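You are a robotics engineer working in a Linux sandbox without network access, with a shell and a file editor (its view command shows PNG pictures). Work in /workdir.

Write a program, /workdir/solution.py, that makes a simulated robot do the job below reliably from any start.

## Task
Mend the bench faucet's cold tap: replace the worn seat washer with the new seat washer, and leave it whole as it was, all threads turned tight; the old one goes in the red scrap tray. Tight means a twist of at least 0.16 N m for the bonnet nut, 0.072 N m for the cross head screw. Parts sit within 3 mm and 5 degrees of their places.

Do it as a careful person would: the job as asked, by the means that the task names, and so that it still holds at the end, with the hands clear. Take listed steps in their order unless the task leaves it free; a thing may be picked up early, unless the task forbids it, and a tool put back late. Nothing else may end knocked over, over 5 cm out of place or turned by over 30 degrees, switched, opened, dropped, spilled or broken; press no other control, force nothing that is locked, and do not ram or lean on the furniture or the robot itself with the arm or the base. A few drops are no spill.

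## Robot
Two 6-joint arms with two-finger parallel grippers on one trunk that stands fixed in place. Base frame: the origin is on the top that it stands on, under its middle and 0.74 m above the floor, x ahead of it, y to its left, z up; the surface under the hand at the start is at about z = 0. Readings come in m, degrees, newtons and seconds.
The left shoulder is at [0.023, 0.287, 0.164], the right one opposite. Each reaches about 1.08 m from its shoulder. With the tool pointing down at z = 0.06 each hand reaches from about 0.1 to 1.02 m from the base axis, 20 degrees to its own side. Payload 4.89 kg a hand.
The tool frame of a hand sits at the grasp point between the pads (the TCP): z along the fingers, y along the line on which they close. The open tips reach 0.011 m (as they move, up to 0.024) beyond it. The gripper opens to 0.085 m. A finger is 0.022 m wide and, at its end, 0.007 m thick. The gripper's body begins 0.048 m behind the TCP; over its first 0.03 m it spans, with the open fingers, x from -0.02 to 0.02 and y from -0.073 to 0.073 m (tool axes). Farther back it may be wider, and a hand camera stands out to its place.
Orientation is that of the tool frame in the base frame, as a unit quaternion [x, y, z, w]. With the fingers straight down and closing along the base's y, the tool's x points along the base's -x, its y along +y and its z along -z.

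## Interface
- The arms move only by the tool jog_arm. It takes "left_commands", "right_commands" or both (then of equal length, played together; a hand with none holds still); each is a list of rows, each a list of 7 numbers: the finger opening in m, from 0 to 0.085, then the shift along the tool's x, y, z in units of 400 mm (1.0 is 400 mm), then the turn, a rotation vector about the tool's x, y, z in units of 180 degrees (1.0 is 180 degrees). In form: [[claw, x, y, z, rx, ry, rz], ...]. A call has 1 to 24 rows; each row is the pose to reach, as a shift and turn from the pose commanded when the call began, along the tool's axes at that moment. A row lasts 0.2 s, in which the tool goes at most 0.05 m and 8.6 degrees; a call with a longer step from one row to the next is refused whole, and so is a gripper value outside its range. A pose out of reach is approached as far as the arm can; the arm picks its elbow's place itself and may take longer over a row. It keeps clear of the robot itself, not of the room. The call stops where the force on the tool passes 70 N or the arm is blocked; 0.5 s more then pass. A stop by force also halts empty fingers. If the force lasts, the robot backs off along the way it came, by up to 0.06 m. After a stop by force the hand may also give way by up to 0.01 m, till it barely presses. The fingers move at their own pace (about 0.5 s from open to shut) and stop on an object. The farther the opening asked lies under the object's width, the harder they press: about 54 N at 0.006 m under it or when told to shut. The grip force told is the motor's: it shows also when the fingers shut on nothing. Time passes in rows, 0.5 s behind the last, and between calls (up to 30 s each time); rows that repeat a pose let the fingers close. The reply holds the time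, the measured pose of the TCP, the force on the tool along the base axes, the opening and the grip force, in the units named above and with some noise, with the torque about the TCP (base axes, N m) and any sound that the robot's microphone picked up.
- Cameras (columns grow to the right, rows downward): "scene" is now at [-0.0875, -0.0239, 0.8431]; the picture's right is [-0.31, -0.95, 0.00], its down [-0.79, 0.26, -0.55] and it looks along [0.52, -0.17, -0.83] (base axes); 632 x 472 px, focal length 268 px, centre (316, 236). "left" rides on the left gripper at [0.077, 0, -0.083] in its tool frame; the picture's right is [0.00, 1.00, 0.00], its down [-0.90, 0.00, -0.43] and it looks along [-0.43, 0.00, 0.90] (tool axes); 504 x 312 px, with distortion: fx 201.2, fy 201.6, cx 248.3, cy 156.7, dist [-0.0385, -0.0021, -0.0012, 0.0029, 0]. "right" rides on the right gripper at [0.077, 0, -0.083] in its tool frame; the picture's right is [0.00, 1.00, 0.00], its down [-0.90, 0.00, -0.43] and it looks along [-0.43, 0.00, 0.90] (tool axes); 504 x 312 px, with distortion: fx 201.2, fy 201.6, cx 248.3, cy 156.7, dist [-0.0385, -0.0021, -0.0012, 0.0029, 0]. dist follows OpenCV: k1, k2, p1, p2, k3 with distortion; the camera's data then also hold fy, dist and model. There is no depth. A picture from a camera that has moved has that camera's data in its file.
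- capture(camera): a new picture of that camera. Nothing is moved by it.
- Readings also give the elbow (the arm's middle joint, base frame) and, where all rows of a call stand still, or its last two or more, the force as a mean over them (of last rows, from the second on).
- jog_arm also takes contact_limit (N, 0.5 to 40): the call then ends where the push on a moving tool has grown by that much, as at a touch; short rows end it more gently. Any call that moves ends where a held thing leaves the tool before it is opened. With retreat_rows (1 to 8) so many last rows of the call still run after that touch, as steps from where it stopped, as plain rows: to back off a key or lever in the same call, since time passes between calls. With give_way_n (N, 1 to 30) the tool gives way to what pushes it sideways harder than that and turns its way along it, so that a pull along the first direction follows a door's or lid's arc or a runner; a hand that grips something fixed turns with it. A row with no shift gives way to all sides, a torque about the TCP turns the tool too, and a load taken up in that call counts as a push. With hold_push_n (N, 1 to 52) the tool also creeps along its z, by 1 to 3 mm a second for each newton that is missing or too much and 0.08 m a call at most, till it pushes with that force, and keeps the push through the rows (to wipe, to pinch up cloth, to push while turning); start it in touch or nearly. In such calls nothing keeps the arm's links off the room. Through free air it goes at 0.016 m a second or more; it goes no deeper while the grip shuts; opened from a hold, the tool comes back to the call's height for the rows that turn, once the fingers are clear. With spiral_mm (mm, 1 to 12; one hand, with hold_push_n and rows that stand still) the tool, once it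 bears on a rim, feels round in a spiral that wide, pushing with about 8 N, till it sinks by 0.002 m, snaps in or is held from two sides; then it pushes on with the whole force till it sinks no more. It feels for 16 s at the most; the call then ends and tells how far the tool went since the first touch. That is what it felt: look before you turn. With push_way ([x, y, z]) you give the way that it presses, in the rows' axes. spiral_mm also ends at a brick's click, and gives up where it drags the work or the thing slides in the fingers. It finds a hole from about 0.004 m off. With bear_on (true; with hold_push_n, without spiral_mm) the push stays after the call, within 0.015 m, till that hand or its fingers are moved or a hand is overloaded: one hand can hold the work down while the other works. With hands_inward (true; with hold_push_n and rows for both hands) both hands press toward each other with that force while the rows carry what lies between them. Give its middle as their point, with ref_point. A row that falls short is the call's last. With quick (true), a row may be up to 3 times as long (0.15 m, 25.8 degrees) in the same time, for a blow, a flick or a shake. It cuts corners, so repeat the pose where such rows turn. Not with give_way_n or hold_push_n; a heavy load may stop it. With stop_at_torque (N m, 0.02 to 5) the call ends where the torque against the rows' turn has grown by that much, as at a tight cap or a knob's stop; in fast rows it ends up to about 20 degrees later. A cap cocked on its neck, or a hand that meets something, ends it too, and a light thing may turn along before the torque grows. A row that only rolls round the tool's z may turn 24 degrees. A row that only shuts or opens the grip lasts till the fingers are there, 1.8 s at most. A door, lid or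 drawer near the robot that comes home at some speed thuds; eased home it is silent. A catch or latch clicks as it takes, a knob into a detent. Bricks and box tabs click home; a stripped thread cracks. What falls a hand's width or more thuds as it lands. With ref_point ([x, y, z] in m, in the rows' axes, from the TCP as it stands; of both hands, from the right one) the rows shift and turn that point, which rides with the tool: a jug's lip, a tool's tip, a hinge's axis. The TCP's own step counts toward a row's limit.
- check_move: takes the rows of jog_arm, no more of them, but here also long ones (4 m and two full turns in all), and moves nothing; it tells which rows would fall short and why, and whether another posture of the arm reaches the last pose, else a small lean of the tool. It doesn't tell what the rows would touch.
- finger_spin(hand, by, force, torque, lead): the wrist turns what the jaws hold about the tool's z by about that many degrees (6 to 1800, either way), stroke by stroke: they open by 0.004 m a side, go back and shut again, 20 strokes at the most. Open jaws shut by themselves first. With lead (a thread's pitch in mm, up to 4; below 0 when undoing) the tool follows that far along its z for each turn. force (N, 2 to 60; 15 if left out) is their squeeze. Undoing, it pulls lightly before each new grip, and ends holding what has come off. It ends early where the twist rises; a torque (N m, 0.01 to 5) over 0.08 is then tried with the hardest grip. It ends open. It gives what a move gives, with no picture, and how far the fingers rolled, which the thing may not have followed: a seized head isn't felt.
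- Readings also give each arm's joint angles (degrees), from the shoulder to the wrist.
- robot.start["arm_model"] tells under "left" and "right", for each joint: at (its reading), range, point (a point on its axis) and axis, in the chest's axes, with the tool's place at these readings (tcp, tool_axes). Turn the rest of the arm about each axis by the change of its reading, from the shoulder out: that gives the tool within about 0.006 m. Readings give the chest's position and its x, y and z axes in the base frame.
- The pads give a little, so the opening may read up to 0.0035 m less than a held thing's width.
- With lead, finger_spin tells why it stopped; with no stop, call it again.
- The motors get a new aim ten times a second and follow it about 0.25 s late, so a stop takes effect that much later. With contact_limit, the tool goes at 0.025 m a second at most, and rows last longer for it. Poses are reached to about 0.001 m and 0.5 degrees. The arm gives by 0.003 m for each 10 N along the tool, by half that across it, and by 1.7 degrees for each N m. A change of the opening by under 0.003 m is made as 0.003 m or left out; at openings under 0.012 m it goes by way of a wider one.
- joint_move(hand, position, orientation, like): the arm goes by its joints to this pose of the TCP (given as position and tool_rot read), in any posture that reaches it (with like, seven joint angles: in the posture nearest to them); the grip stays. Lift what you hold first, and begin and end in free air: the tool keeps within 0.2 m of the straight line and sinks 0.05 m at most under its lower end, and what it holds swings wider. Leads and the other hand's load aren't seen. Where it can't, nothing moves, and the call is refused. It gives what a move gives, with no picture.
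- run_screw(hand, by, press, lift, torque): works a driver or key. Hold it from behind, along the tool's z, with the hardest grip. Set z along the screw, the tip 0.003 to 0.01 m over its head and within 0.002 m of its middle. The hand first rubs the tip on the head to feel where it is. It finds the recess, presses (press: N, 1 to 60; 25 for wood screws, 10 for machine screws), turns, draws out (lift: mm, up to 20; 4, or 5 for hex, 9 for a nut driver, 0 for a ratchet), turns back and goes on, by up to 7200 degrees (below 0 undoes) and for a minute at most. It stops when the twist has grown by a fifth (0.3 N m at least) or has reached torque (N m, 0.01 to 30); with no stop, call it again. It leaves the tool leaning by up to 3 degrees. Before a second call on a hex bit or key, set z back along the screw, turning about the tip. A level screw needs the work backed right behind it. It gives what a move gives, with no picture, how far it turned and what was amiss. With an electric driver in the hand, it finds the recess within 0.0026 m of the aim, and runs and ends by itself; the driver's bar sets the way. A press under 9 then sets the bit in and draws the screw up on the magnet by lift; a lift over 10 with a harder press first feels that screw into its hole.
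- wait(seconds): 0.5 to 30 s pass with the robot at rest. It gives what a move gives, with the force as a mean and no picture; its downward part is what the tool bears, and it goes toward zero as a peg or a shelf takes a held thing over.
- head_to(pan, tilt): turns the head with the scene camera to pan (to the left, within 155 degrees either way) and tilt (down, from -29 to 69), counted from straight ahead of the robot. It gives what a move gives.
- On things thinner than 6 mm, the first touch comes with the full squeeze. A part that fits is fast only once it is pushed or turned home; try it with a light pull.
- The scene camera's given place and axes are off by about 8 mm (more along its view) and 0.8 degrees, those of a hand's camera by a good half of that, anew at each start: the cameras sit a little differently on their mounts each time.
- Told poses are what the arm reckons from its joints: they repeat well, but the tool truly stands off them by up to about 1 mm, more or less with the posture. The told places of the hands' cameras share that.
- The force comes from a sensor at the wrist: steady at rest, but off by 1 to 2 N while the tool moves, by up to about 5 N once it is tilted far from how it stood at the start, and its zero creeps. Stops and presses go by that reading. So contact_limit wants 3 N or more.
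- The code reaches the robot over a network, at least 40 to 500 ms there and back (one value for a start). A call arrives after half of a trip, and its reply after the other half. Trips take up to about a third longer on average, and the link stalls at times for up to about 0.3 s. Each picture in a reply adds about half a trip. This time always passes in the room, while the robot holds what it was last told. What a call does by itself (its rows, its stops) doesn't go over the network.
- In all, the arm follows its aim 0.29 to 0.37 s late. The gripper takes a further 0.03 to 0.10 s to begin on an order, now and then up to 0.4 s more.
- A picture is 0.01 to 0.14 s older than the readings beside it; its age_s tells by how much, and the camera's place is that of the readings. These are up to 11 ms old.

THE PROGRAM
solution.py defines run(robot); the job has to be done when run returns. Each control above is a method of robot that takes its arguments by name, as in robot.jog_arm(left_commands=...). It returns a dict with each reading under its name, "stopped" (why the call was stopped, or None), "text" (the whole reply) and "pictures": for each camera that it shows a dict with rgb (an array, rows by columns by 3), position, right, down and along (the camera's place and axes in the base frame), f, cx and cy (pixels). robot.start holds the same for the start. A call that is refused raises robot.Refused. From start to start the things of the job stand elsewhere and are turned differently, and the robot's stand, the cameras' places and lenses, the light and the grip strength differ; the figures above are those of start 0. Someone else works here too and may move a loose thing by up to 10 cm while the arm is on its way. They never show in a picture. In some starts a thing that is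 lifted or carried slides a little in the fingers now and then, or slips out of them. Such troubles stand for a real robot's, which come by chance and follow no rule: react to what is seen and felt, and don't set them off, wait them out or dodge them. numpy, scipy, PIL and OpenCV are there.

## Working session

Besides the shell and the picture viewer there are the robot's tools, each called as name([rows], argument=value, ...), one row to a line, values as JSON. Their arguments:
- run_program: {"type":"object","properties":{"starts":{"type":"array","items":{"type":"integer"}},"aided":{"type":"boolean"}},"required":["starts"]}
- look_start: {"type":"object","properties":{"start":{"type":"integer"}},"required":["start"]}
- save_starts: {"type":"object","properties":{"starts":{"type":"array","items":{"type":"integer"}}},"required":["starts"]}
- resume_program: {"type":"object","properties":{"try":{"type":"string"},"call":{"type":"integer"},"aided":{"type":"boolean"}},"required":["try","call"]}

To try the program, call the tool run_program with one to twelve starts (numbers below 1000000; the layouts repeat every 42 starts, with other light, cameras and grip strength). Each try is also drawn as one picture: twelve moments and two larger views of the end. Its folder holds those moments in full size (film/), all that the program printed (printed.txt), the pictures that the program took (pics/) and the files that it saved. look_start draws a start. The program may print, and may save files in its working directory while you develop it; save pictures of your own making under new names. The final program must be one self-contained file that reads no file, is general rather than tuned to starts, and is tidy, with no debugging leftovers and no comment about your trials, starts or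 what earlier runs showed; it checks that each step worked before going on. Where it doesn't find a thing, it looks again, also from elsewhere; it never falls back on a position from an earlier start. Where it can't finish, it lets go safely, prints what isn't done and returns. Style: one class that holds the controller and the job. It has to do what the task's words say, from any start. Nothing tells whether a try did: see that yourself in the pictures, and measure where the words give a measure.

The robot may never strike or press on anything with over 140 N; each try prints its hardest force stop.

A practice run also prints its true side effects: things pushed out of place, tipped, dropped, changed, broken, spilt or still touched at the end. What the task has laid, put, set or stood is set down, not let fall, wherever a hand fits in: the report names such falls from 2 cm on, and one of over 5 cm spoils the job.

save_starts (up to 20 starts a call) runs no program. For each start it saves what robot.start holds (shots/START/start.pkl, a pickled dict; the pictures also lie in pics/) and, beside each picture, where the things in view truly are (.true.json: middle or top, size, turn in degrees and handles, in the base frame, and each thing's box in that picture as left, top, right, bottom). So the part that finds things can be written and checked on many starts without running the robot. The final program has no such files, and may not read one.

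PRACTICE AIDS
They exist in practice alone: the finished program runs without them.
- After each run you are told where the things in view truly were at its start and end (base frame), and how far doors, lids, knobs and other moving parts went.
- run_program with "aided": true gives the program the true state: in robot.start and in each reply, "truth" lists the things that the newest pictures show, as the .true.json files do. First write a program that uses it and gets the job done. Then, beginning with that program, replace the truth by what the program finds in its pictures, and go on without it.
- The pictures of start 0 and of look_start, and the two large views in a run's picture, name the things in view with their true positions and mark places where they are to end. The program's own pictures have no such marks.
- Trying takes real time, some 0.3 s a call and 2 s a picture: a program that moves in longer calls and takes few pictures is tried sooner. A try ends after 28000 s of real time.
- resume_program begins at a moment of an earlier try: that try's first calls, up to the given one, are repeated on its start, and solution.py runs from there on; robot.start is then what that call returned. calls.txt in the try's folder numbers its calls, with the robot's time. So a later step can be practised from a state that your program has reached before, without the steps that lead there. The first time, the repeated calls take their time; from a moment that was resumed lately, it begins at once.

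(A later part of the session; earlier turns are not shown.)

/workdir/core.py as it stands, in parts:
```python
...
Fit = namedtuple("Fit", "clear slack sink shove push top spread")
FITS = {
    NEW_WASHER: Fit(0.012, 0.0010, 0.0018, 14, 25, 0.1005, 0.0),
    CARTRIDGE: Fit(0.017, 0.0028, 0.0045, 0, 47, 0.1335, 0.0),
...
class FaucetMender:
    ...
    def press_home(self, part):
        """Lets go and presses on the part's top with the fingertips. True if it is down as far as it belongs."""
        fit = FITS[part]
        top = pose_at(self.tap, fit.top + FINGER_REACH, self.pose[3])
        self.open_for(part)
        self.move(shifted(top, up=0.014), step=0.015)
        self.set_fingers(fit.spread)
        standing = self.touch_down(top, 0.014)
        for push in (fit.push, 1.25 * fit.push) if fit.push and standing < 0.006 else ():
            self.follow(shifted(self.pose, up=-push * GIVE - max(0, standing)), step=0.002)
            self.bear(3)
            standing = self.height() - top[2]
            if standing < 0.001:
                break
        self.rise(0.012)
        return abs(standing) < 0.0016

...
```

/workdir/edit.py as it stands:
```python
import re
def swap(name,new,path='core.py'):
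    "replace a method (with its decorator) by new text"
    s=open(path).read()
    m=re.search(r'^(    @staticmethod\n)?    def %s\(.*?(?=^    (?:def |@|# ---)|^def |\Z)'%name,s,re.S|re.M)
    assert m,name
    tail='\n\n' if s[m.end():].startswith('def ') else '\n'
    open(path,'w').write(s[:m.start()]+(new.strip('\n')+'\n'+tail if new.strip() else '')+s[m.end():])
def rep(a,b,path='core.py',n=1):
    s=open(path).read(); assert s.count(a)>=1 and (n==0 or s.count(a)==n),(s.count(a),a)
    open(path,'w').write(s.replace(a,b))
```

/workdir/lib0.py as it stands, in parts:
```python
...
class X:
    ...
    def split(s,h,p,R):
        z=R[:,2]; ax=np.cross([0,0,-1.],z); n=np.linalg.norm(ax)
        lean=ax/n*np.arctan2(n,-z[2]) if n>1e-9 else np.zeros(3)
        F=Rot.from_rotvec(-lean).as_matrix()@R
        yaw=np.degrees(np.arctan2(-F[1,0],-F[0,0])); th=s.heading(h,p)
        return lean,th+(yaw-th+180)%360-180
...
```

```bash
cd /workdir && for s in 29 66; do echo "=== $s"; tail -32 runs/048_start$s/x_log.txt | cut -c1-185; grep -h "~held.*screwdriver" runs/048_start$s/x_log.txt; done
```

```text
=== 29
232  462.6 l   285.6  -105.6  263.7 -205.8  -0.1 F   0.0  -0.8  -0.5 Tz  0.00 g 25.9 42N move<settle<screw_stroke<screw_strokes<take_off_handle  
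233  464.7 l   286.0  -105.5  251.4 -205.8   0.0 F   0.1   0.7   6.0 Tz  0.01 g 25.9 42N screw_stroke<screw_strokes<take_off_handle  
234  468.5 l   292.9  -112.3  251.6  -65.1   0.1 F  -1.7   0.4   6.0 Tz  0.01 g 25.9 42N roll<screw_stroke<screw_strokes<take_off_handle  
235  472.1 l   292.5  -103.5  251.9   63.9  -0.1 F   0.3   0.9   4.9 Tz -0.01 g 25.9 42N roll<screw_stroke<screw_strokes<take_off_handle  
236  474.1 l   292.4  -102.6  263.4   64.0  -0.1 F  -0.2  -0.5  -1.4 Tz -0.01 g 25.9 42N lift_tip<screw_strokes<take_off_handle  
237  480.0 l   286.2  -105.9  263.9 -206.0   0.0 F   0.0  -1.0  -1.1 Tz  0.00 g 25.9 42N roll<screw_strokes<take_off_handle  
238  481.5 l   286.3  -105.9  263.8 -206.0   0.0 F  -0.2  -0.8  -0.9 Tz  0.00 g 25.9 42N move<settle<screw_stroke<screw_strokes<take_off_handle  
239  483.5 l   286.3  -105.7  251.8 -206.0  -0.2 F  -0.8   1.0   6.6 Tz  0.02 g 25.9 43N screw_stroke<screw_strokes<take_off_handle  
240  489.4 l   292.3  -103.8  252.5   64.0  -0.3 F   0.7   0.1   4.7 Tz  0.01 g 25.9 42N roll<screw_stroke<screw_strokes<take_off_handle  
241  491.3 l   292.3  -103.9  264.3   64.1  -0.1 F   0.0  -0.3  -1.3 Tz -0.01 g 25.9 41N lift_tip<screw_strokes<take_off_handle  
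242  497.2 l   286.0  -105.2  264.6 -205.7   0.1 F   0.0  -0.2  -1.1 Tz  0.00 g 25.9 42N roll<screw_strokes<take_off_handle  
243  498.6 l   286.0  -105.2  264.5 -205.7   0.1 F   0.0  -0.3  -1.1 Tz -0.01 g 25.9 42N move<settle<screw_stroke<screw_strokes<take_off_handle  
244  500.7 l   286.1  -105.4  252.4 -205.7   0.1 F  -0.5   0.2   6.1 Tz  0.02 g 25.9 42N screw_stroke<screw_strokes<take_off_handle  
245  506.6 l   292.8  -103.5  252.5   63.8  -0.0 F  -0.1  -0.1   4.3 Tz -0.02 g 25.9 41N roll<screw_stroke<screw_strokes<take_off_handle  
246  508.5 l   292.5  -103.5  264.2   63.8  -0.0 F   0.2   0.2  -1.2 Tz -0.01 g 25.9 42N lift_tip<screw_strokes<take_off_handle  
247  514.4 l   286.1  -105.3  264.5 -205.9   0.4 F   0.2  -0.6  -1.2 Tz  0.02 g 25.9 42N roll<screw_strokes<take_off_handle  
   ~held 247 short cross screwdriver [ 2.6 -0.7 43.5] tilt 1 (SLID)
248  515.8 l   286.1  -105.3  264.5 -205.9   0.4 F  -0.1  -0.4  -1.1 Tz  0.01 g 25.9 42N move<settle<screw_stroke<screw_strokes<take_off_handle  
249  518.0 l   286.6  -105.7  254.7 -205.9   0.4 F  -0.9   0.3  11.2 Tz  0.02 g 25.9 42N screw_stroke<screw_strokes<take_off_handle  
250  523.9 l   292.6  -104.1  254.7   63.8   0.3 F  -1.6  -0.8   9.2 Tz  0.01 g 25.9 42N roll<screw_stroke<screw_strokes<take_off_handle  
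251  526.1 l   293.2  -103.7  266.5   63.8  -0.1 F  -0.4  -0.1  -1.2 Tz -0.01 g 25.9 42N lift_tip<screw_strokes<take_off_handle  
252  532.0 l   286.2  -105.6  266.8 -205.9  -0.2 F  -0.1  -0.4  -0.8 Tz  0.00 g 25.9 42N roll<screw_strokes<take_off_handle  
253  533.4 l   280.4  -117.6  270.9 -205.9  -0.2 F   0.5   0.7  -1.4 Tz  0.00 g 25.9 42N move<settle<touch_down<gauge_tip<screw_strokes<take_off_hand  
254  535.8 l   280.2  -117.7  252.3 -206.0  -0.1 F  -0.3  -0.3   0.7 Tz  0.02 g 25.9 42N feel<touch_down<gauge_tip<screw_strokes<take_off_handle  STOP
255  537.6 l   280.2  -117.7  270.2 -206.0   0.2 F   0.0  -0.1  -1.6 Tz -0.02 g 25.9 42N move<rise<gauge_tip<screw_strokes<take_off_handle  
256  539.1 l   286.2  -105.2  266.7 -206.0   0.2 F  -0.2  -0.1  -1.0 Tz  0.02 g 25.9 42N move<settle<screw_stroke<screw_strokes<take_off_handle  
257  541.2 l   287.3  -105.7  255.7 -206.0   0.2 F   0.4  -0.2   6.6 Tz  0.02 g 25.9 42N screw_stroke<screw_strokes<take_off_handle  
258  546.5 l   293.0  -103.0  252.5   63.8  -0.1 F   0.1   0.0  -0.4 Tz  0.01 g  0.0 23N roll<screw_stroke<screw_strokes<take_off_handle  STOP
   !! 258 stopped in row 24 (left hand): the held thing left the tool; the commanded pose is now the measured one
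   ~moved 258 short cross screwdriver [0.29, -0.107, 0.212] -> [0.282, -0.122, 0.209] yaw 34.0 107.0 tilt 14
259  548.6 l   293.2  -103.0  252.3   63.8  -0.1 F   0.2  -0.1   0.1 Tz  0.01 g 12.1  0N set_fingers<let_go_safely  
260  550.1 l   293.2  -103.0  252.3   63.8  -0.1 F   0.2   0.1  -0.2 Tz  0.00 g 12.1  0N feel<let_go_safely  
   ~held 178 short cross screwdriver [ 2.7  0.1 38.4] tilt 2 
   ~held 183 short cross screwdriver [ 3.3  0.1 41.7] tilt 2 (SLID)
   ~held 247 short cross screwdriver [ 2.6 -0.7 43.5] tilt 1 (SLID)
=== 66
299  554.7 r   340.3  -228.5  263.0 -141.4   0.1 F   0.4   0.0  -0.4 Tz  0.03 g 26.0 45N roll<screw_strokes<take_off_handle  
300  555.8 r   339.1  -228.2  262.8 -141.8  -0.0 F   0.9   0.2  -0.4 Tz  0.01 g 26.0 45N move<settle<screw_stroke<screw_strokes<take_off_handle  
301  557.4 r   339.5  -227.9  251.2 -141.8  -0.0 F  -0.4   0.6   6.7 Tz  0.03 g 26.0 45N screw_stroke<screw_strokes<take_off_handle  
302  561.3 r   340.7  -223.8  250.2  128.4  -0.1 F   0.1   0.3   3.5 Tz  0.02 g 26.0 45N roll<screw_stroke<screw_strokes<take_off_handle  
303  562.7 r   340.5  -224.1  262.4  128.2  -0.1 F   0.3   0.1  -0.5 Tz -0.01 g 26.0 45N lift_tip<screw_strokes<take_off_handle  
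304  566.5 r   339.3  -227.7  262.3 -141.5  -0.0 F   0.2   0.2  -0.5 Tz  0.01 g 26.0 45N roll<screw_strokes<take_off_handle  
   ~held 304 short cross screwdriver [ 6.  -0.  41.3] tilt 3 (SLID)
305  567.6 r   339.4  -227.7  262.4 -141.5  -0.0 F   0.2   0.0  -0.8 Tz  0.01 g 26.0 45N move<settle<screw_stroke<screw_strokes<take_off_handle  
306  569.2 r   340.0  -227.5  252.7 -141.5  -0.0 F  -1.5  -0.2  11.5 Tz  0.03 g 26.0 45N screw_stroke<screw_strokes<take_off_handle  
307  573.1 r   341.2  -224.4  252.7  128.5  -0.1 F  -1.9  -1.8  10.5 Tz  0.02 g 26.0 45N roll<screw_stroke<screw_strokes<take_off_handle  
308  574.7 r   340.8  -223.2  265.0  128.6  -0.2 F   0.4  -0.4  -1.2 Tz  0.00 g 26.0 45N lift_tip<screw_strokes<take_off_handle  
309  578.6 r   339.2  -228.0  264.8 -141.4  -0.0 F  -0.3  -0.1  -0.5 Tz  0.02 g 26.0 45N roll<screw_strokes<take_off_handle  
310  579.6 r   347.7  -238.1  270.0 -141.3  -0.0 F  -0.1   0.0  -0.9 Tz  0.01 g 26.0 45N move<settle<touch_down<gauge_tip<screw_strokes<take_off_hand  
311  581.7 r   348.3  -238.0  250.4 -141.3  -0.0 F   0.1  -0.3   0.7 Tz  0.03 g 26.0 44N feel<touch_down<gauge_tip<screw_strokes<take_off_handle  STOP
312  583.0 r   348.3  -238.3  268.2 -141.8  -0.1 F  -0.2   0.8  -1.0 Tz  0.00 g 26.0 45N move<rise<gauge_tip<screw_strokes<take_off_handle  
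313  584.0 r   337.6  -228.6  262.7 -141.8  -0.1 F   0.0  -1.1  -0.3 Tz  0.02 g 26.0 45N move<settle<screw_stroke<screw_strokes<take_off_handle  
314  585.7 r   338.1  -228.4  255.5 -141.4   0.0 F  -1.7  -0.2  17.9 Tz  0.03 g 26.0 44N screw_stroke<screw_strokes<take_off_handle  
315  587.3 r   337.6  -228.7  267.6 -141.4   0.1 F  -0.2   0.8  -0.9 Tz  0.01 g 26.0 44N lift_tip<screw_strokes<take_off_handle  
316  588.6 r   337.6  -228.7  267.5 -141.4   0.1 F  -0.1   0.9  -1.3 Tz  0.01 g 26.0 45N roll<screw_strokes<take_off_handle  
317  589.6 r   346.3  -239.8  270.1 -141.4   0.1 F   0.2   0.8  -0.5 Tz  0.00 g 26.0 45N move<settle<touch_down<gauge_tip<screw_strokes<take_off_hand  
318  591.6 r   346.8  -240.1  250.4 -141.4   0.1 F   0.8  -0.1   1.1 Tz  0.04 g 26.0 44N feel<touch_down<gauge_tip<screw_strokes<take_off_handle  STOP
319  592.9 r   346.2  -239.8  267.9 -141.4  -0.1 F   0.2   0.4  -1.2 Tz -0.01 g 26.0 45N move<rise<gauge_tip<screw_strokes<take_off_handle  
320  593.9 r   340.2  -226.6  263.3 -141.4  -0.0 F   0.4  -0.4  -0.5 Tz  0.02 g 26.0 45N move<settle<screw_stroke<screw_strokes<take_off_handle  
321  595.0 r   340.1  -226.6  262.9 -141.8   0.2 F   0.4   0.0  -0.9 Tz  0.03 g 26.0 45N move<settle<screw_stroke<screw_strokes<take_off_handle  
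322  596.6 r   340.2  -226.8  253.7 -141.8  -0.4 F  -3.1  -1.9  13.6 Tz  0.02 g 26.0 44N screw_stroke<screw_strokes<take_off_handle  
323  599.0 r   343.0  -225.5  248.0   60.4  -0.5 F   0.1  -0.4  -0.4 Tz  0.01 g  0.0 28N roll<screw_stroke<screw_strokes<take_off_handle  STOP
   !! 323 stopped in row 10 (right hand): the held thing left the tool; the commanded pose is now the measured one
   ~moved 323 short cross screwdriver [0.345, -0.223, 0.212] -> [0.323, -0.231, 0.209] yaw -82.0 -15.0 tilt 16
324  600.6 r   342.8  -225.3  247.9   60.4  -0.5 F  -0.1   0.3  -0.3 Tz  0.00 g 12.1  0N set_fingers<let_go_safely  
   ~moved 324 short cross screwdriver [0.323, -0.231, 0.209] -> [0.31, -0.228, 0.204] yaw -15.0 -25.0 tilt 28
325  601.7 r   343.0  -225.3  248.0   60.4  -0.4 F  -0.2   0.3  -0.1 Tz  0.01 g 12.1  0N feel<let_go_safely  
   ~moved 325 short cross screwdriver [0.31, -0.228, 0.204] -> [0.283, -0.216, 0.054] yaw -25.0 -128.0 tilt 135
   ~held 187 short cross screwdriver [ 1.7  0.3 40.3] tilt 1 
   ~held 247 short cross screwdriver [ 6.1  0.4 38.6] tilt 1 (SLID)
   ~held 304 short cross screwdriver [ 6.  -0.  41.3] tilt 3 (SLID)
```

```bash
cd /workdir && for f in $(grep -l "left the tool" runs/*/x_log.txt); do echo "$f: $(grep -B1 -m1 'left the tool' $f | head -1 | cut -c1-150)"; done; for s in 15 30; do echo "=== $s"; awk '/done: put the worn/{c=1} c' runs/048_start$s/x_log.txt | cut -c1-175 | grep -v "travel<\|settle<" | head -62; done
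```

```text
runs/031_start30/x_log.txt:  37   60.4 r   210.0   -33.0  213.4   -0.2  15.1 F  -0.8   0.1   0.2 Tz  0.00 g  7.4  0N move<travel<set_down<shift_washer<take_washer<lay_washer_rea 
runs/034_start29/x_log.txt: 223  521.6 l   380.2  -239.8  223.7  -63.8   0.2 F  -1.0   0.4  -0.4 Tz  0.00 g  0.0 31N move<travel<set_down<park<take_off_handle thud STOP
runs/043_start54/x_log.txt: 282  525.4 l   310.2  -130.2   62.7  -61.7   0.1 F   0.4  -0.7   0.1 Tz  0.02 g  0.0 30N move<travel<set_down<park<take_off thud STOP
runs/046_start31/x_log.txt: 218  451.2 l   251.2     5.1  183.1 -130.1   0.1 F  -0.1   0.0  -0.8 Tz  0.02 g  0.0 34N feel<pull_free<take_off_handle  STOP
runs/046_start35/x_log.txt: 246  521.6 l   312.5    95.6  145.6   85.2  -0.2 F  -0.2  -0.3  -0.2 Tz  0.01 g  8.8 40N feel<pull_free<take_off_nut  STOP
runs/048_start29/x_log.txt: 258  546.5 l   293.0  -103.0  252.5   63.8  -0.1 F   0.1   0.0  -0.4 Tz  0.01 g  0.0 23N roll<screw_stroke<screw_strokes<take_off_handle  STOP
runs/048_start40/x_log.txt: 219  438.1 l   409.4    60.1  223.8  -79.8  -0.2 F   0.8  -0.4   0.7 Tz -0.01 g  0.0 36N move<travel<set_down<park<take_off_handle thud STOP
runs/048_start66/x_log.txt: 323  599.0 r   343.0  -225.5  248.0   60.4  -0.5 F   0.1  -0.4  -0.4 Tz  0.01 g  0.0 28N roll<screw_stroke<screw_strokes<take_off_handle  STOP
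=== 15
== call 346 t 615 done: put the worn washer in the scrap tray 
351 capture snap<pick_up<refit
   ~find_part new washer [ 0.3694 -0.0321  0.    ] angle 0 n=0 err 0.4 true [0.369, -0.032, 0.007] tilt 90 yaw -118.0
352  623.9 r   369.9   -32.0   87.2  -90.4  -0.2 F   0.0   0.4  -0.3 Tz -0.01 g 28.4  0N set_fingers<open_for<pick_up<refit  
354  628.5 r   370.3   -31.7   27.5  -90.4  -0.2 F   0.5   0.3   0.1 Tz  0.00 g 28.4  0N feel<pick_up<refit  
359  634.9 r   369.5   -31.7   28.2  -90.4   0.0 F   0.8   0.9   1.9 Tz  0.01 g  9.5 26N set_fingers<close_on<pick_up<refit  
360  636.4 r   369.7   -32.0   58.0  -90.4   0.0 F   0.4   0.7  -0.3 Tz -0.01 g  9.5 27N move<rise<pick_up<refit  
   ~held 360 new seat washer [ 1.  -0.7 21. ] tilt 91 
   ~held 364 new seat washer [ 0.5  1.2 21.3] tilt 90 (SLID)
366  647.9 r   235.6   -62.1  118.3   96.8  -0.2 F   0.5   0.5   0.9 Tz  0.01 g  9.5 27N feel<touch_down<lower_onto_tap<put_on_tap<refit  STOP
367  649.2 r   235.7   -61.9  118.3   96.8  -0.2 F  -1.4  -1.9  14.0 Tz  0.02 g  9.5 26N bear<lower_onto_tap<put_on_tap<refit  
368  650.5 r   235.8   -61.8  118.3   96.8  -0.2 F   0.2   0.6   3.2 Tz  0.02 g  9.5 26N bear<lower_onto_tap<put_on_tap<refit  
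369  652.3 r   235.9   -61.6  117.3   96.8  -0.2 F   0.4   0.2  -0.1 Tz  0.01 g 28.8  0N set_fingers<open_for<press_home<refit  
370  653.6 r   235.6   -61.7  138.3   96.8  -0.2 F   0.6   1.0  -0.8 Tz  0.00 g 28.8  0N move<press_home<refit  
371  655.3 r   235.8   -61.9  139.4   96.8  -0.2 F   0.6   0.6  -0.2 Tz -0.01 g  0.0 37N set_fingers<press_home<refit  
373  658.1 r   235.9   -61.6  127.3   96.8   0.2 F   0.5   0.8   0.7 Tz  0.00 g  0.0 36N feel<touch_down<press_home<refit  STOP
374  660.2 r   235.6   -61.2  125.5   96.8   0.1 F  -4.2  -1.7  26.6 Tz -0.02 g  0.0 36N press_home<refit  
375  661.8 r   235.4   -61.4  126.7   96.8   0.3 F  -1.2  -0.6   7.2 Tz  0.02 g  0.0 36N bear<press_home<refit  
376  664.1 r   235.4   -61.4  124.9   96.8   0.1 F  -6.2  -3.8  37.5 Tz -0.03 g  0.0 36N press_home<refit  
377  666.0 r   235.6   -61.5  126.8   96.8   0.1 F  -0.9   1.5   8.0 Tz  0.01 g  0.0 36N bear<press_home<refit  
378  667.2 r   235.6   -61.7  136.0   96.8   0.3 F   0.4   0.1  -0.7 Tz  0.00 g  0.0 37N move<rise<press_home<refit  
   ~press_home new washer False -1.0
380  670.2 r   235.4   -62.6  209.3   96.8  -0.2 F   0.2   0.7  -0.7 Tz  0.00 g 28.8  0N set_fingers<open_for<grip_at_tap<refit  
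382  675.7 r   235.7   -61.9  117.6   96.8  -0.0 F   0.6   0.5   0.5 Tz  0.01 g 28.8  0N feel<grip_at_tap<refit  
384  678.7 r   235.7   -61.9  117.7   96.8  -0.0 F   0.6   0.5   0.4 Tz  0.00 g  9.5 21N set_fingers<close_on<grip_at_tap<refit  
385  680.5 r   235.7   -61.9  117.7   96.8  -0.0 F   0.5   0.4   0.5 Tz -0.01 g 29.2  0N set_fingers<open_for<grip_at_tap<refit  
386  682.2 r   235.7   -61.9  117.7   96.8  -0.0 F   0.5   0.8   0.3 Tz  0.00 g 41.2  0N set_fingers<let_go_safely  
387  685.5 r   235.4   -62.1  167.7   96.8  -0.0 F   0.4   0.7  -0.3 Tz -0.01 g 41.2  0N feel<let_go_safely  
388  688.7 r   235.7   -62.4  210.2   96.8  -0.0 F   0.3   0.7  -0.7 Tz  0.02 g 41.2  0N feel<let_go_safely  
=== 30
== call 367 t 656 done: put the worn washer in the scrap tray 
372 capture snap<pick_up<refit
   ~find_part new washer [ 0.4008 -0.4093  0.    ] angle 0 n=0 err 0.7 true [0.401, -0.41, 0.006] tilt 0 yaw 47.0
373  663.1 r   399.6  -410.0   87.6  -10.1  -0.1 F   0.4  -1.4   0.3 Tz  0.01 g 29.6  0N set_fingers<open_for<pick_up<refit  
375  667.8 r   400.9  -409.5   28.1  -10.1  -0.1 F   0.0  -1.1   0.1 Tz  0.01 g 29.6  0N feel<pick_up<refit  
380  674.1 r   400.5  -409.5   28.0  -10.1   0.0 F   0.5  -1.0   0.7 Tz  0.02 g 12.1 19N set_fingers<close_on<pick_up<refit  
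381  675.7 r   400.0  -410.1   57.7  -10.1   0.0 F  -0.3  -1.4  -0.4 Tz -0.01 g 12.1 20N move<rise<pick_up<refit  
   ~held 381 new seat washer [ 0.  -0.1 21.7] tilt 1 
386  684.4 r   337.4  -242.0  117.5   89.4  -0.2 F  -0.1  -0.8   1.3 Tz  0.02 g 12.1 19N feel<touch_down<lower_onto_tap<put_on_tap<refit  STOP
387  685.8 r   337.4  -242.0  117.5   89.4  -0.1 F  -3.9  -2.0  14.5 Tz  0.03 g 12.1 19N bear<lower_onto_tap<put_on_tap<refit  
388  687.1 r   337.4  -242.0  117.4   89.4  -0.0 F  -1.0  -1.5   3.1 Tz  0.03 g 12.1 19N bear<lower_onto_tap<put_on_tap<refit  
389  688.9 r   337.4  -242.0  116.4   89.4  -0.0 F   0.0  -0.8   0.6 Tz  0.03 g 29.3  0N set_fingers<open_for<press_home<refit  
390  690.2 r   337.2  -242.2  138.9   89.4  -0.1 F   0.0  -0.8  -0.5 Tz -0.01 g 29.3  0N move<press_home<refit  
391  692.0 r   337.2  -242.2  138.9   89.4  -0.0 F   0.1  -1.2  -0.5 Tz -0.01 g  0.0 32N set_fingers<press_home<refit  
393  695.0 r   337.2  -242.0  124.2   89.4  -0.0 F   0.0  -1.0   1.6 Tz  0.02 g  0.0 31N feel<touch_down<press_home<refit  STOP
394  697.0 r   337.0  -242.1  122.4   89.4  -0.0 F  -5.3  -2.7  22.4 Tz -0.02 g  0.0 32N press_home<refit  
395  698.5 r   337.0  -242.1  123.4   89.4   0.0 F  -1.6  -1.9   7.9 Tz  0.03 g  0.0 32N bear<press_home<refit  
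396  699.6 r   336.8  -242.2  132.7   89.4  -0.0 F  -0.6  -0.9  -0.9 Tz  0.01 g  0.0 31N move<rise<press_home<refit  
   ~press_home new washer False -4.3
398  702.7 r   338.0  -242.6  209.1   89.4  -0.1 F  -0.2  -2.2  -0.6 Tz -0.02 g 28.9  0N set_fingers<open_for<grip_at_tap<refit  
400  708.2 r   337.7  -242.2  118.1   89.4   0.0 F  -0.3  -1.4   0.7 Tz  0.02 g 28.9  0N feel<grip_at_tap<refit  
402  711.3 r   337.7  -242.2  118.1   89.4   0.0 F  -0.2  -0.9   0.8 Tz  0.02 g 12.1 18N set_fingers<close_on<grip_at_tap<refit  
403  714.5 r   337.9  -242.0  128.5   89.4   0.0 F  -0.3  -1.1  -0.1 Tz  0.00 g 12.1 18N pull_free<refit  
   ~held 403 new seat washer [-0.  -1.2 22.5] tilt 0 
404  718.2 r   337.7  -242.0  182.9   89.4   0.0 F  -0.7  -1.3  -0.3 Tz -0.02 g 12.1 19N feel<pull_free<refit  
410  726.7 r   399.9  -410.3   27.9   89.4  -0.1 F   0.5  -1.0   1.2 Tz  0.03 g 12.1 19N feel<set_down<park<take_afresh<refit  STOP
411  728.5 r   399.9  -410.2   27.9   88.9  -0.1 F   0.0  -0.9   0.5 Tz  0.02 g 28.9  0N set_fingers<open_for<set_down<park<take_afresh<refit  
412  730.2 r   399.7  -409.7   78.1   88.9  -0.1 F  -0.2  -1.3  -0.3 Tz -0.01 g 28.9  0N move<set_down<park<take_afresh<refit  
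415 capture snap<grip_loose<take_loose<pick_up<take_afresh<refit
   ~find_part new washer [ 0.4008 -0.4101  0.    ] angle 0 n=0 err 1.0 true [0.401, -0.411, 0.006] tilt 0 yaw 152.0
417  734.3 r   399.6  -409.5   86.2   89.8   0.1 F  -0.7  -1.1  -0.3 Tz -0.02 g 28.9  0N set_fingers<open_for<grip_loose<take_loose<pick_up<take_afre  
419  739.2 r   400.9  -410.2   26.2   89.8  -0.1 F  -0.7  -1.2   1.0 Tz  0.01 g 28.9  0N feel<grip_loose<take_loose<pick_up<take_afresh<refit  
420  741.0 r   400.9  -410.2   26.2   89.8  -0.1 F  -0.7  -1.3   0.7 Tz  0.02 g 12.1 18N set_fingers<close_on<grip_loose<take_loose<pick_up<take_afre  
421  742.7 r   400.9  -410.2   26.1   89.8  -0.1 F  -0.5  -1.4   0.7 Tz  0.03 g 39.4  0N set_fingers<open_for<gap_at<take_loose<pick_up<take_afresh<r  
422  744.7 r   400.9  -410.2   26.1   -0.2   0.0 F  -0.3  -0.8   0.7 Tz  0.02 g 39.4  0N roll<turn_to<gap_at<take_loose<pick_up<take_afresh<refit  
424  747.6 r   400.7  -410.1   28.1   -0.2   0.0 F   0.0  -0.6   0.7 Tz  0.00 g 12.1 20N set_fingers<close_on<gap_at<take_loose<pick_up<take_afresh<r  
425  749.4 r   400.7  -410.0   28.0   -0.2   0.0 F  -0.2  -0.7   0.4 Tz  0.00 g 38.6  0N set_fingers<open_for<gap_at<take_loose<pick_up<take_afresh<r  
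426  751.3 r   400.8  -410.0   27.9   89.5  -0.2 F   0.0  -1.1  -0.5 Tz  0.01 g 39.4  0N roll<turn_to<gap_at<take_loose<pick_up<take_afresh<refit  
428  754.2 r   400.8  -410.0   27.9   90.0  -0.2 F   0.2  -0.8  -0.1 Tz  0.01 g 12.1 20N set_fingers<close_on<gap_at<take_loose<pick_up<take_afresh<r  
429  755.8 r   400.7  -409.9   58.0   90.0  -0.2 F   0.0  -0.8  -0.3 Tz -0.01 g 12.1 20N move<rise<pick_up<take_afresh<refit  
   ~held 429 new seat washer [ 0.2 -1.3 22. ] tilt 0 
436  765.1 r   337.5  -242.6  117.4   89.4   0.2 F   1.0  -1.1   1.6 Tz  0.03 g 12.1 20N feel<touch_down<lower_onto_tap<put_on_tap<refit  STOP
437  766.5 r   337.5  -242.6  117.4   89.4   0.2 F  -2.9  -2.2  15.0 Tz  0.02 g 12.1 20N bear<lower_onto_tap<put_on_tap<refit  
438  767.8 r   337.5  -242.6  117.4   89.4   0.2 F   0.1  -1.7   3.5 Tz  0.02 g 12.1 20N bear<lower_onto_tap<put_on_tap<refit  
439  769.6 r   337.6  -242.7  116.6   89.4   0.2 F   0.3  -1.4   0.4 Tz  0.03 g 28.9  0N set_fingers<open_for<press_home<refit  
440  770.9 r   337.2  -242.6  138.9   89.4   0.2 F   0.6  -1.2  -0.6 Tz  0.00 g 28.9  0N move<press_home<refit  
441  772.9 r   337.2  -242.6  138.9   89.4   0.2 F   0.1  -1.2   0.1 Tz -0.01 g  0.0 33N set_fingers<press_home<refit  
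445  778.2 r   337.1  -242.5  124.0   89.4   0.1 F  -0.1  -1.1   2.6 Tz  0.01 g  0.0 32N feel<touch_down<press_home<refit  STOP
446  780.2 r   337.2  -242.3  122.6   89.4   0.1 F  -6.5  -2.7  23.2 Tz -0.01 g  0.0 32N press_home<refit  
447  781.8 r   337.0  -242.5  123.4   89.4   0.1 F  -1.8  -1.3   8.3 Tz  0.01 g  0.0 32N bear<press_home<refit  
448  782.9 r   336.9  -242.7  132.6   89.4   0.1 F   0.3  -1.0   0.5 Tz  0.00 g  0.0 33N move<rise<press_home<refit  
   ~press_home new washer False -4.4
450  786.0 r   337.4  -242.0  209.0   89.4   0.1 F   0.1  -1.3  -0.3 Tz  0.00 g 28.9  0N set_fingers<open_for<grip_at_tap<refit  
452  791.5 r   337.8  -241.6  118.2   89.4   0.1 F   0.2  -1.6   0.4 Tz  0.02 g 28.9  0N feel<grip_at_tap<refit  
455  795.5 r   337.5  -242.6  117.2   88.9   0.2 F  -0.3  -1.4   0.5 Tz  0.02 g 12.1 19N set_fingers<close_on<grip_at_tap<refit  
456  798.5 r   337.3  -242.6  127.6   88.9   0.2 F   0.2  -1.5   0.0 Tz -0.01 g 12.1 19N pull_free<refit  
   ~held 456 new seat washer [-0.7 -0.7 21.6] tilt 0 
457  802.3 r   337.8  -242.1  182.9   88.9   0.2 F   0.2  -1.7  -0.4 Tz -0.01 g 12.1 19N feel<pull_free<refit  
463  811.2 r   400.8  -410.0   27.2   89.4  -0.3 F  -0.4  -1.5   0.8 Tz  0.02 g 12.1 19N feel<set_down<park<take_afresh<refit  STOP
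464  812.9 r   400.8  -410.0   27.1   89.4  -0.3 F  -0.1  -1.7   0.9 Tz  0.02 g 29.3  0N set_fingers<open_for<set_down<park<take_afresh<refit  
465  814.7 r   400.4  -409.7   77.4   89.4  -0.2 F  -0.1  -2.2   0.1 Tz -0.01 g 29.3  0N move<set_down<park<take_afresh<refit  
468 capture snap<grip_loose<take_loose<pick_up<take_afresh<refit
```

```bash
cd /workdir && awk '/practice drop/{c=1} /done: find the cold/{c=0} c' runs/048_start15/x_log.txt | cut -c1-175 | grep -v "travel<\|settle<" | head -50; python - <<'EOF'
import glob,re,collections,numpy as np
st=collections.defaultdict(list)
TOP={'new washer':100.5,'cartridge':133.5,'bonnet nut':112.0,'handle':139.5,'blue cap':149.5}
for f in glob.glob('runs/04[1-8]*/x_log.txt'):
    L=open(f).read().split('\n')
    for i,l in enumerate(L):
        m=re.match(r'\s+~press_home (.*) (True|False) ',l)
        if m:
            prev=[x for x in L[i-4:i] if re.match(r'\s*\d+ +[\d.]+ [lr] ',x)]
            z=float(prev[-2].split()[5]); st[m.group(1)].append((round(z-TOP[m.group(1)]-24.5,1)))
for k,v in st.items(): print(k,len(v),sorted(v))
EOF
```

```text
   practice drop 40 new washer [0.182 0.243 0.212] from tap 0.311
== call 40 t 57 done: lay the new washer ready 
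 41   58.5 l   182.1   242.8  212.5    0.2  34.4 F  -0.1  -0.4  -1.1 Tz -0.06 g 28.8  0N set_fingers<open_for<retrieve  
 42   60.0 l   181.9   242.8  252.7    0.2  34.4 F   0.0  -0.3  -0.6 Tz -0.06 g 28.8  0N move<rise<retrieve  
 48 capture snap<look_out<search<search_part<retrieve
   ~find_part new washer [0.2507 0.1786 0.    ] angle 0 n=2600 err 0.4 true [0.251, 0.179, 0.007] tilt 90 yaw -125.0
 51   71.0 l   490.0   285.9  780.4   -0.2 -60.0 F  -2.1   0.7   1.4 Tz -0.09 g 28.8  0N move<hand_over<use<plan_grip<grip_loose<take_loose<lay_ready  
 52   74.3 r   339.4  -249.9  400.5   -0.1  11.7 F  -0.4   0.8   0.1 Tz -0.01 g 85.1  0N move<hand_over<use<plan_grip<grip_loose<take_loose<lay_ready  
 55 capture snap<sight_caps<calibrate_camera<use<plan_grip<grip_loose<ta
 58 capture snap<sight_caps<calibrate_camera<use<plan_grip<grip_loose<ta
 60 capture snap<sight_caps<calibrate_camera<use<plan_grip<grip_loose<ta
 63 capture snap<sight_caps<calibrate_camera<use<plan_grip<grip_loose<ta
 66 capture snap<sight_caps<calibrate_camera<use<plan_grip<grip_loose<ta
 69 capture snap<sight_caps<calibrate_camera<use<plan_grip<grip_loose<ta
 75 capture snap<grip_loose<take_loose<lay_ready<retrieve
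   ~find_part new washer [0.2535 0.1811 0.    ] angle 0 n=1589 err 3.3 true [0.251, 0.179, 0.007] tilt 90 yaw -125.0
 77  106.6 r   250.2   172.1   86.6  -89.8   0.0 F  -0.2   0.3   0.1 Tz -0.01 g 29.2  0N set_fingers<open_for<grip_loose<take_loose<lay_ready<retriev  
 79  111.4 r   253.3   174.4   26.0  -89.8   0.0 F   0.1   0.9   0.3 Tz  0.01 g 29.2  0N feel<grip_loose<take_loose<lay_ready<retrieve  
 80  113.8 r   253.3   174.5   26.1  -89.8   0.0 F   0.7   0.1  -0.3 Tz  0.01 g 13.1 28N set_fingers<close_on<grip_loose<take_loose<lay_ready<retriev  
 81  115.5 r   253.0   174.4   44.5  -89.8   0.0 F   0.6   0.3   0.0 Tz -0.02 g 13.1 28N move<shift_loose<take_loose<lay_ready<retrieve  
   ~held 81 new seat washer [ 4.6 -1.  19.5] tilt 89 
 87  125.6 r   369.4   -36.6   26.3  -89.8   0.2 F   0.6  -0.4   0.6 Tz -0.01 g 13.1 29N feel<set_down<shift_loose<take_loose<lay_ready<retrieve  STOP
 88  127.4 r   369.4   -36.6   26.3  -89.8   0.2 F   0.4  -0.5   0.1 Tz -0.01 g 29.2  0N set_fingers<open_for<set_down<shift_loose<take_loose<lay_rea  
 89  129.2 r   369.6   -36.0   76.2  -89.8   0.2 F   0.2   0.4  -1.2 Tz  0.00 g 29.2  0N move<set_down<shift_loose<take_loose<lay_ready<retrieve  
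 92 capture snap<grip_loose<take_loose<lay_ready<retrieve
   ~find_part new washer [ 0.3692 -0.0324  0.    ] angle 0 n=0 err 0.4 true [0.369, -0.032, 0.007] tilt 90 yaw -122.0
 94  133.8 r   370.2   -29.6   86.5  -89.8   0.1 F  -0.2  -0.2  -0.3 Tz -0.01 g 29.2  0N set_fingers<open_for<grip_loose<take_loose<lay_ready<retriev  
 96  138.7 r   369.6   -32.2   25.7  -90.3   0.1 F   0.6   0.6   0.4 Tz  0.00 g 29.2  0N feel<grip_loose<take_loose<lay_ready<retrieve  
 97  141.1 r   369.6   -32.2   25.7  -90.3   0.1 F   0.4   0.3   0.4 Tz  0.00 g 13.1 28N set_fingers<close_on<grip_loose<take_loose<lay_ready<retriev  
 98  142.8 r   369.6   -32.2   25.6  -90.3   0.1 F   0.3   0.6   0.0 Tz  0.00 g 38.9  0N set_fingers<open_for<gap_at<take_loose<lay_ready<retrieve  
 99  144.7 r   369.6   -32.1   25.6   -0.5  -0.0 F   0.6   0.2   0.2 Tz -0.01 g 38.9  0N roll<turn_to<gap_at<take_loose<lay_ready<retrieve  
101  147.6 r   369.5   -32.0   27.8   -0.5  -0.0 F   0.5   0.7  -0.2 Tz -0.01 g 13.7 33N set_fingers<close_on<gap_at<take_loose<lay_ready<retrieve  
102  149.3 r   369.5   -32.0   27.8   -0.5  -0.0 F   0.5   0.5  -0.5 Tz  0.00 g 39.6  0N set_fingers<open_for<gap_at<take_loose<lay_ready<retrieve  
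103  151.2 r   369.6   -31.9   27.7  -90.3  -0.0 F   0.0   0.8  -0.3 Tz  0.00 g 39.6  0N roll<turn_to<gap_at<take_loose<lay_ready<retrieve  
105  155.0 r   369.6   -31.9   27.9  -90.3  -0.0 F   0.0   0.6   0.0 Tz -0.02 g 12.8 28N set_fingers<close_on<gap_at<take_loose<lay_ready<retrieve  
106  156.7 r   369.6   -31.9   27.9  -90.3  -0.0 F   0.0   0.6   0.1 Tz -0.01 g 28.8  0N set_fingers<open_for<lay_ready<retrieve  
107  158.4 r   369.3   -31.9   77.9  -90.3  -0.0 F   0.3   0.0  -0.4 Tz -0.02 g 28.8  0N move<rise<lay_ready<retrieve  
== call 107 t 158 done: pick up the new washer, which has slipped out 
112  169.2 r   234.2   -62.1  209.1  126.8  -0.1 F   0.6   0.1  -0.6 Tz -0.02 g 54.7  0N set_fingers<open_for<grip_at_tap<find_axis  
114  173.9 r   234.5   -62.4  130.6  126.8  -0.1 F   0.1   0.5   0.3 Tz  0.00 g 54.7  0N feel<grip_at_tap<find_axis  
116  176.7 r   235.3   -62.0  131.5  126.7   0.1 F   3.3   3.6   1.5 Tz  0.01 g 39.6 46N set_fingers<close_on<grip_at_tap<find_axis  
117  178.9 r   235.4   -62.0  131.4  126.7   0.1 F   0.5   0.3  -0.5 Tz  0.00 g 54.7  0N set_fingers<open_for<find_axis  
118  180.8 r   234.0   -62.4  190.5  126.8   0.2 F   0.9   0.9  -0.3 Tz  0.00 g 54.7  0N move<rise<find_axis  
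121  185.2 r   234.9   -61.4  209.3   66.8   0.1 F   0.6   0.2  -0.9 Tz -0.01 g 54.7  0N set_fingers<open_for<grip_at_tap<find_axis  
123  189.8 r   234.9   -61.3  131.2   66.8   0.1 F   0.4   0.3   0.2 Tz -0.01 g 54.7  0N feel<grip_at_tap<find_axis  
125  192.7 r   235.9   -61.7  131.7   66.8   0.1 F   3.1   0.0   2.1 Tz  0.00 g 39.6 46N set_fingers<close_on<grip_at_tap<find_axis  
126  194.4 r   234.8   -61.6  130.6   67.3   0.0 F   0.5   0.2   0.2 Tz  0.01 g 54.7  0N set_fingers<open_for<find_axis  
127  196.4 r   234.7   -62.1  191.3   67.3   0.2 F   0.3  -0.2  -0.8 Tz -0.02 g 54.7  0N move<rise<find_axis  
new washer 33 [-1.6, -1.6, -1.6, -1.3, -1.2, -1.2, -1.2, -1.1, -1.1, -1.0, -1.0, -1.0, -1.0, -0.9, -0.9, -0.8, -0.8, -0.8, -0.8, -0.8, -0.8, -0.8, -0.7, -0.7, -0.7, -0.6, -0.6, -0.6, -0.6, -0.5, -0.5, -0.5, 1.8]
cartridge 29 [-0.7, -0.5, -0.3, -0.3, -0.3, -0.3, -0.3, -0.2, -0.1, -0.1, -0.1, -0.1, -0.1, -0.1, -0.1, -0.1, 0.0, 0.0, 0.0, 0.0, 0.1, 0.1, 0.1, 0.1, 0.1, 0.1, 0.1, 0.2, 0.2]
bonnet nut 28 [-0.2, 0.0, 0.0, 0.0, 0.1, 0.1, 0.2, 0.2, 0.2, 0.2, 0.2, 0.2, 0.2, 0.2, 0.3, 0.3, 0.4, 0.4, 0.4, 0.4, 0.4, 0.5, 0.5, 0.5, 0.6, 0.6, 0.7, 0.7]
handle 27 [0.0, 0.2, 0.2, 0.2, 0.4, 0.4, 0.4, 0.4, 0.4, 0.5, 0.5, 0.5, 0.5, 0.5, 0.5, 0.5, 0.6, 0.6, 0.6, 0.6, 0.7, 0.7, 0.7, 0.7, 0.7, 0.8, 1.0]
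blue cap 27 [-0.3, -0.1, -0.1, 0.0, 0.0, 0.0, 0.0, 0.1, 0.1, 0.1, 0.1, 0.1, 0.2, 0.2, 0.2, 0.2, 0.2, 0.3, 0.3, 0.3, 0.3, 0.3, 0.4, 0.4, 0.5, 0.6, 9.1]
```

```bash
cd /workdir && python - <<'EOF'
from edit import *
rep('NEW_WASHER: Fit(0.012, 0.0010, 0.0018, 14, 25, 0.1005, 0.0)','NEW_WASHER: Fit(0.012, 0.0010, 0.0018, 14, 25, 0.0998, 0.0)')
rep('return abs(standing) < 0.0016','return -0.0028 < standing < 0.0016')
EOF
for s in 28 61; do echo "=== $s"; awk '/practice drop/{c=1} c' runs/048_start$s/x_log.txt | cut -c1-150 | grep "find_part\|drop\|done\|STOP\|moved\|close_on" | head -32; done;  for s in 40 60; do echo "=== $s"; tail -14 runs/048_start$s/x_log.txt | cut -c1-170; done
```

```text
=== 28
   practice drop 269 cartridge [0.25  0.039 0.049] from tap 0.257
== call 269 t 534 done: pull the cartridge 
   ~find_part cartridge None true [0.25, 0.039, 0.021] tilt 0 yaw -65.0
   ~find_part cartridge None true [0.25, 0.039, 0.021] tilt 0 yaw -65.0
   ~find_part cartridge None true [0.25, 0.039, 0.021] tilt 0 yaw -65.0
   ~find_part cartridge [0.2496 0.0378 0.    ] angle 63 n=0 err 1.2 true [0.25, 0.039, 0.021] tilt 0 yaw -65.0
   ~find_part cartridge None true [0.25, 0.039, 0.021] tilt 0 yaw -65.0
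   ~find_part cartridge None true [0.25, 0.039, 0.021] tilt 0 yaw -65.0
   ~find_part cartridge [0.2479 0.0405 0.    ] angle 162 n=0 err 2.6 true [0.25, 0.039, 0.021] tilt 0 yaw -65.0
   ~find_part cartridge [0.253  0.0391 0.    ] angle 175 n=0 err 3.0 true [0.25, 0.039, 0.021] tilt 0 yaw -65.0
311  580.1 r   253.6    39.4   28.7  -20.0   0.0 F  -1.5  -1.0   3.5 Tz  0.03 g 56.4  0N feel<grip_loose<take_loose<lay_ready<retrieve  STOP
312  582.1 r   253.5    40.3   33.0  -20.0  -0.2 F  -1.3  -0.1  10.2 Tz  0.00 g 20.4 51N set_fingers<close_on<grip_loose<take_loose<lay_ready<retriev 
   ~moved 312 faucet parts board [0.291, 0.18, 0.029] -> [0.284, 0.172, 0.029] yaw -93.0 -92.0 tilt 0
   ~moved 312 short cross screwdriver [0.351, 0.155, 0.085] -> [0.343, 0.152, 0.085] yaw -95.0 -96.0 tilt 3
317  593.3 r   253.7    40.2   27.5 -110.0  -0.2 F  -0.7  -0.3   0.9 Tz  0.01 g 61.2  0N feel<upend_cartridge<take_loose<lay_ready<retrieve  STOP
320  598.6 r   254.5    41.0   32.8 -110.0   0.2 F   0.1  -1.6  11.9 Tz -0.01 g 20.4 52N set_fingers<close_on<gap_at<take_loose<lay_ready<retrieve  
   ~moved 320 faucet parts board [0.284, 0.172, 0.03] -> [0.299, 0.169, 0.029] yaw -92.0 -89.0 tilt 0
   ~moved 320 short cross screwdriver [0.343, 0.152, 0.086] -> [0.362, 0.15, 0.085] yaw -96.0 -94.0 tilt 3
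324  606.5 r   254.4    41.4   33.1  -19.9  -0.1 F  -2.7  -1.2  12.0 Tz  0.03 g 20.4 51N set_fingers<close_on<gap_at<take_loose<lay_ready<retrieve  
== call 326 t 611 done: pick up the cartridge, which has slipped out 
334  625.9 r   356.5  -195.7  117.6  -66.1  -0.3 F  -0.5  -0.4   1.3 Tz  0.03 g 12.0 25N set_fingers<close_on<grip_at_tap<take_off_worn_washer  
== call 337 t 634 done: take out the worn washer 
344  645.9 r   321.3  -484.1   31.3  -43.6   0.0 F  -0.5  -0.9   1.9 Tz  0.00 g 12.0 24N feel<set_down<scrap_worn_washer  STOP
== call 346 t 650 done: put the worn washer in the scrap tray 
   ~find_part new washer [ 0.4204 -0.3287  0.    ] angle 0 n=0 err 0.5 true [0.42, -0.329, 0.006] tilt 0 yaw 24.0
358  669.3 r   420.2  -328.8   28.0   20.3   0.0 F  -0.7  -0.8   0.1 Tz -0.01 g 11.6 23N set_fingers<close_on<pick_up<refit  
365  680.9 r   356.3  -195.5  117.8  -66.4  -0.1 F  -1.5  -0.1   0.4 Tz  0.01 g 11.6 23N feel<touch_down<lower_onto_tap<put_on_tap<refit  STOP
372  692.2 r   356.4  -195.4  124.7  -66.4  -0.2 F  -1.0  -0.2   2.2 Tz  0.03 g  0.0 42N feel<touch_down<press_home<refit  STOP
== call 375 t 697 done: fit the new washer 
   ~find_part cartridge None true [0.255, 0.041, 0.021] tilt 0 yaw -58.0
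   ~find_part cartridge None true [0.255, 0.041, 0.021] tilt 0 yaw -58.0
   ~find_part cartridge None true [0.255, 0.041, 0.021] tilt 0 yaw -58.0
=== 61
   practice drop 281 cartridge [ 0.371 -0.19   0.132] from tap 0.240
== call 281 t 535 done: pull the cartridge 
   ~find_part cartridge None true [0.336, -0.157, 0.009] tilt 103 yaw -166.0
   ~find_part cartridge None true [0.336, -0.157, 0.009] tilt 103 yaw -166.0
   ~find_part cartridge [ 0.2468 -0.3832  0.    ] angle 68 n=0 err 243.2 true [0.336, -0.157, 0.009] tilt 103 yaw -166.0
   ~find_part cartridge None true [0.336, -0.157, 0.009] tilt 103 yaw -166.0
   ~find_part cartridge None true [0.336, -0.157, 0.009] tilt 103 yaw -166.0
   ~find_part cartridge None true [0.336, -0.157, 0.009] tilt 103 yaw -166.0
   ~find_part cartridge None true [0.336, -0.157, 0.009] tilt 103 yaw -166.0
   ~find_part cartridge [ 0.4609 -0.2875  0.    ] angle 144 n=0 err 180.6 true [0.336, -0.157, 0.009] tilt 103 yaw -166.0
   ~find_part cartridge None true [0.336, -0.157, 0.009] tilt 103 yaw -166.0
   ~find_part cartridge [ 0.5029 -0.4914  0.    ] angle 144 n=0 err 373.8 true [0.336, -0.157, 0.009] tilt 103 yaw -166.0
   ~find_part cartridge None true [0.336, -0.157, 0.009] tilt 103 yaw -166.0
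   ~find_part cartridge None true [0.336, -0.157, 0.009] tilt 103 yaw -166.0
   ~find_part cartridge None true [0.336, -0.157, 0.009] tilt 103 yaw -166.0
   ~find_part cartridge None true [0.336, -0.157, 0.009] tilt 103 yaw -166.0
   ~find_part cartridge None true [0.336, -0.157, 0.009] tilt 103 yaw -166.0
   ~find_part cartridge None true [0.336, -0.157, 0.009] tilt 103 yaw -166.0
   ~find_part cartridge None true [0.336, -0.157, 0.009] tilt 103 yaw -166.0
=== 40
433  799.1 l   328.8  -194.1   32.3  -39.7  -0.4 F   0.6  -0.4   0.1 Tz  0.01 g 52.8  0N move<settle<gap_at<take_loose<lay_ready<retrieve  
434  801.0 l   328.8  -194.2   32.5  -39.7  -0.4 F   0.7  -0.2   0.7 Tz  0.01 g 26.4 45N set_fingers<close_on<gap_at<take_loose<lay_ready<retrieve  
435  802.9 l   328.8  -194.2   32.4  -39.7  -0.4 F   0.7  -0.6   0.1 Tz  0.01 g 53.6  0N set_fingers<open_for<gap_at<take_loose<lay_ready<retrieve  
436  805.0 l   328.9  -194.3   32.4   50.3  -0.2 F   0.8  -0.8   1.0 Tz  0.00 g 53.6  0N roll<turn_to<gap_at<take_loose<lay_ready<retrieve  
437  806.2 l   328.9  -194.3   32.4   50.3  -0.2 F   0.9  -0.7   0.8 Tz  0.00 g 53.6  0N move<settle<gap_at<take_loose<lay_ready<retrieve  
438  808.1 l   328.9  -194.3   32.5   50.3  -0.2 F   0.9  -0.8   0.6 Tz -0.01 g 31.9 45N set_fingers<close_on<gap_at<take_loose<lay_ready<retrieve  
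439  810.0 l   329.0  -194.3   32.5   50.3   0.1 F   0.8  -0.5   0.9 Tz  0.00 g 67.9  0N set_fingers<open_for<let_be<take_loose<lay_ready<retrieve  
440  812.1 l   328.8  -194.2   92.6   50.3   0.1 F   0.9  -0.5   0.1 Tz  0.01 g 67.9  0N move<rise<let_be<take_loose<lay_ready<retrieve  
441 check: short reaches<route<travel<upend<take_loose<lay_ready<retrieve
442 check: short reaches<route<travel<upend<take_loose<lay_ready<retrieve
443 check: short reaches<route<travel<upend<take_loose<lay_ready<retrieve
444  814.9 l   328.8  -194.2   92.5   50.3   0.1 F   0.8  -0.4   0.0 Tz  0.01 g 80.0  0N set_fingers<let_go_safely  
445  819.0 l   329.0  -194.0  154.8   50.3   0.1 F   0.3  -0.6   0.3 Tz  0.00 g 80.0  0N feel<let_go_safely  
446  822.9 l   329.1  -194.2  210.1   50.3   0.1 F   1.1  -0.5   0.5 Tz  0.00 g 80.0  0N feel<let_go_safely  
=== 60
127  190.0 r   154.9  -150.3   28.9  -60.0  -0.1 F   0.4   0.2  -0.4 Tz  0.00 g 47.2  0N move<settle<gap_at<take_loose<lay_ready<retrieve  
128  191.7 r   154.9  -150.4   28.9  -60.0  -0.1 F   0.0  -0.2   0.0 Tz -0.01 g 15.1  0N set_fingers<close_on<gap_at<take_loose<lay_ready<retrieve  
129  193.4 r   154.9  -150.4   28.8  -60.0  -0.1 F   0.1   0.3  -0.3 Tz  0.00 g 47.2  0N set_fingers<open_for<gap_at<take_loose<lay_ready<retrieve  
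130  195.3 r   154.9  -150.3   28.7   30.0   0.2 F   0.1   0.3  -0.2 Tz  0.00 g 47.2  0N roll<turn_to<gap_at<take_loose<lay_ready<retrieve  
131  196.4 r   154.9  -150.3   28.7   30.0   0.2 F   0.0  -0.2   0.0 Tz  0.00 g 47.2  0N move<settle<gap_at<take_loose<lay_ready<retrieve  
132  198.1 r   154.8  -150.3   28.7   30.0   0.2 F   0.1   0.1  -0.2 Tz  0.00 g 22.0 24N set_fingers<close_on<gap_at<take_loose<lay_ready<retrieve  
133  199.8 r   154.8  -150.3   28.7   30.0   0.2 F   0.1  -0.1  -0.3 Tz  0.00 g 61.6  0N set_fingers<open_for<let_be<take_loose<lay_ready<retrieve  
134  201.7 r   154.5  -150.5   88.8   30.0   0.2 F  -0.1  -0.2  -0.5 Tz  0.00 g 61.6  0N move<rise<let_be<take_loose<lay_ready<retrieve  
135 check: short reaches<route<travel<upend<take_loose<lay_ready<retrieve
136 check: short reaches<route<travel<upend<take_loose<lay_ready<retrieve
137 check: short reaches<route<travel<upend<take_loose<lay_ready<retrieve
138  203.6 r   154.5  -150.5   88.8   30.0   0.2 F  -0.4  -0.1  -0.7 Tz  0.00 g 73.6  0N set_fingers<let_go_safely  
139  207.5 r   154.3  -150.5  151.7   30.0   0.2 F  -0.1   0.2  -0.8 Tz -0.01 g 73.6  0N feel<let_go_safely  
140  211.4 r   154.1  -150.4  209.9   30.0   0.2 F   0.2   0.0  -0.7 Tz -0.01 g 73.6  0N feel<let_go_safely  
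```

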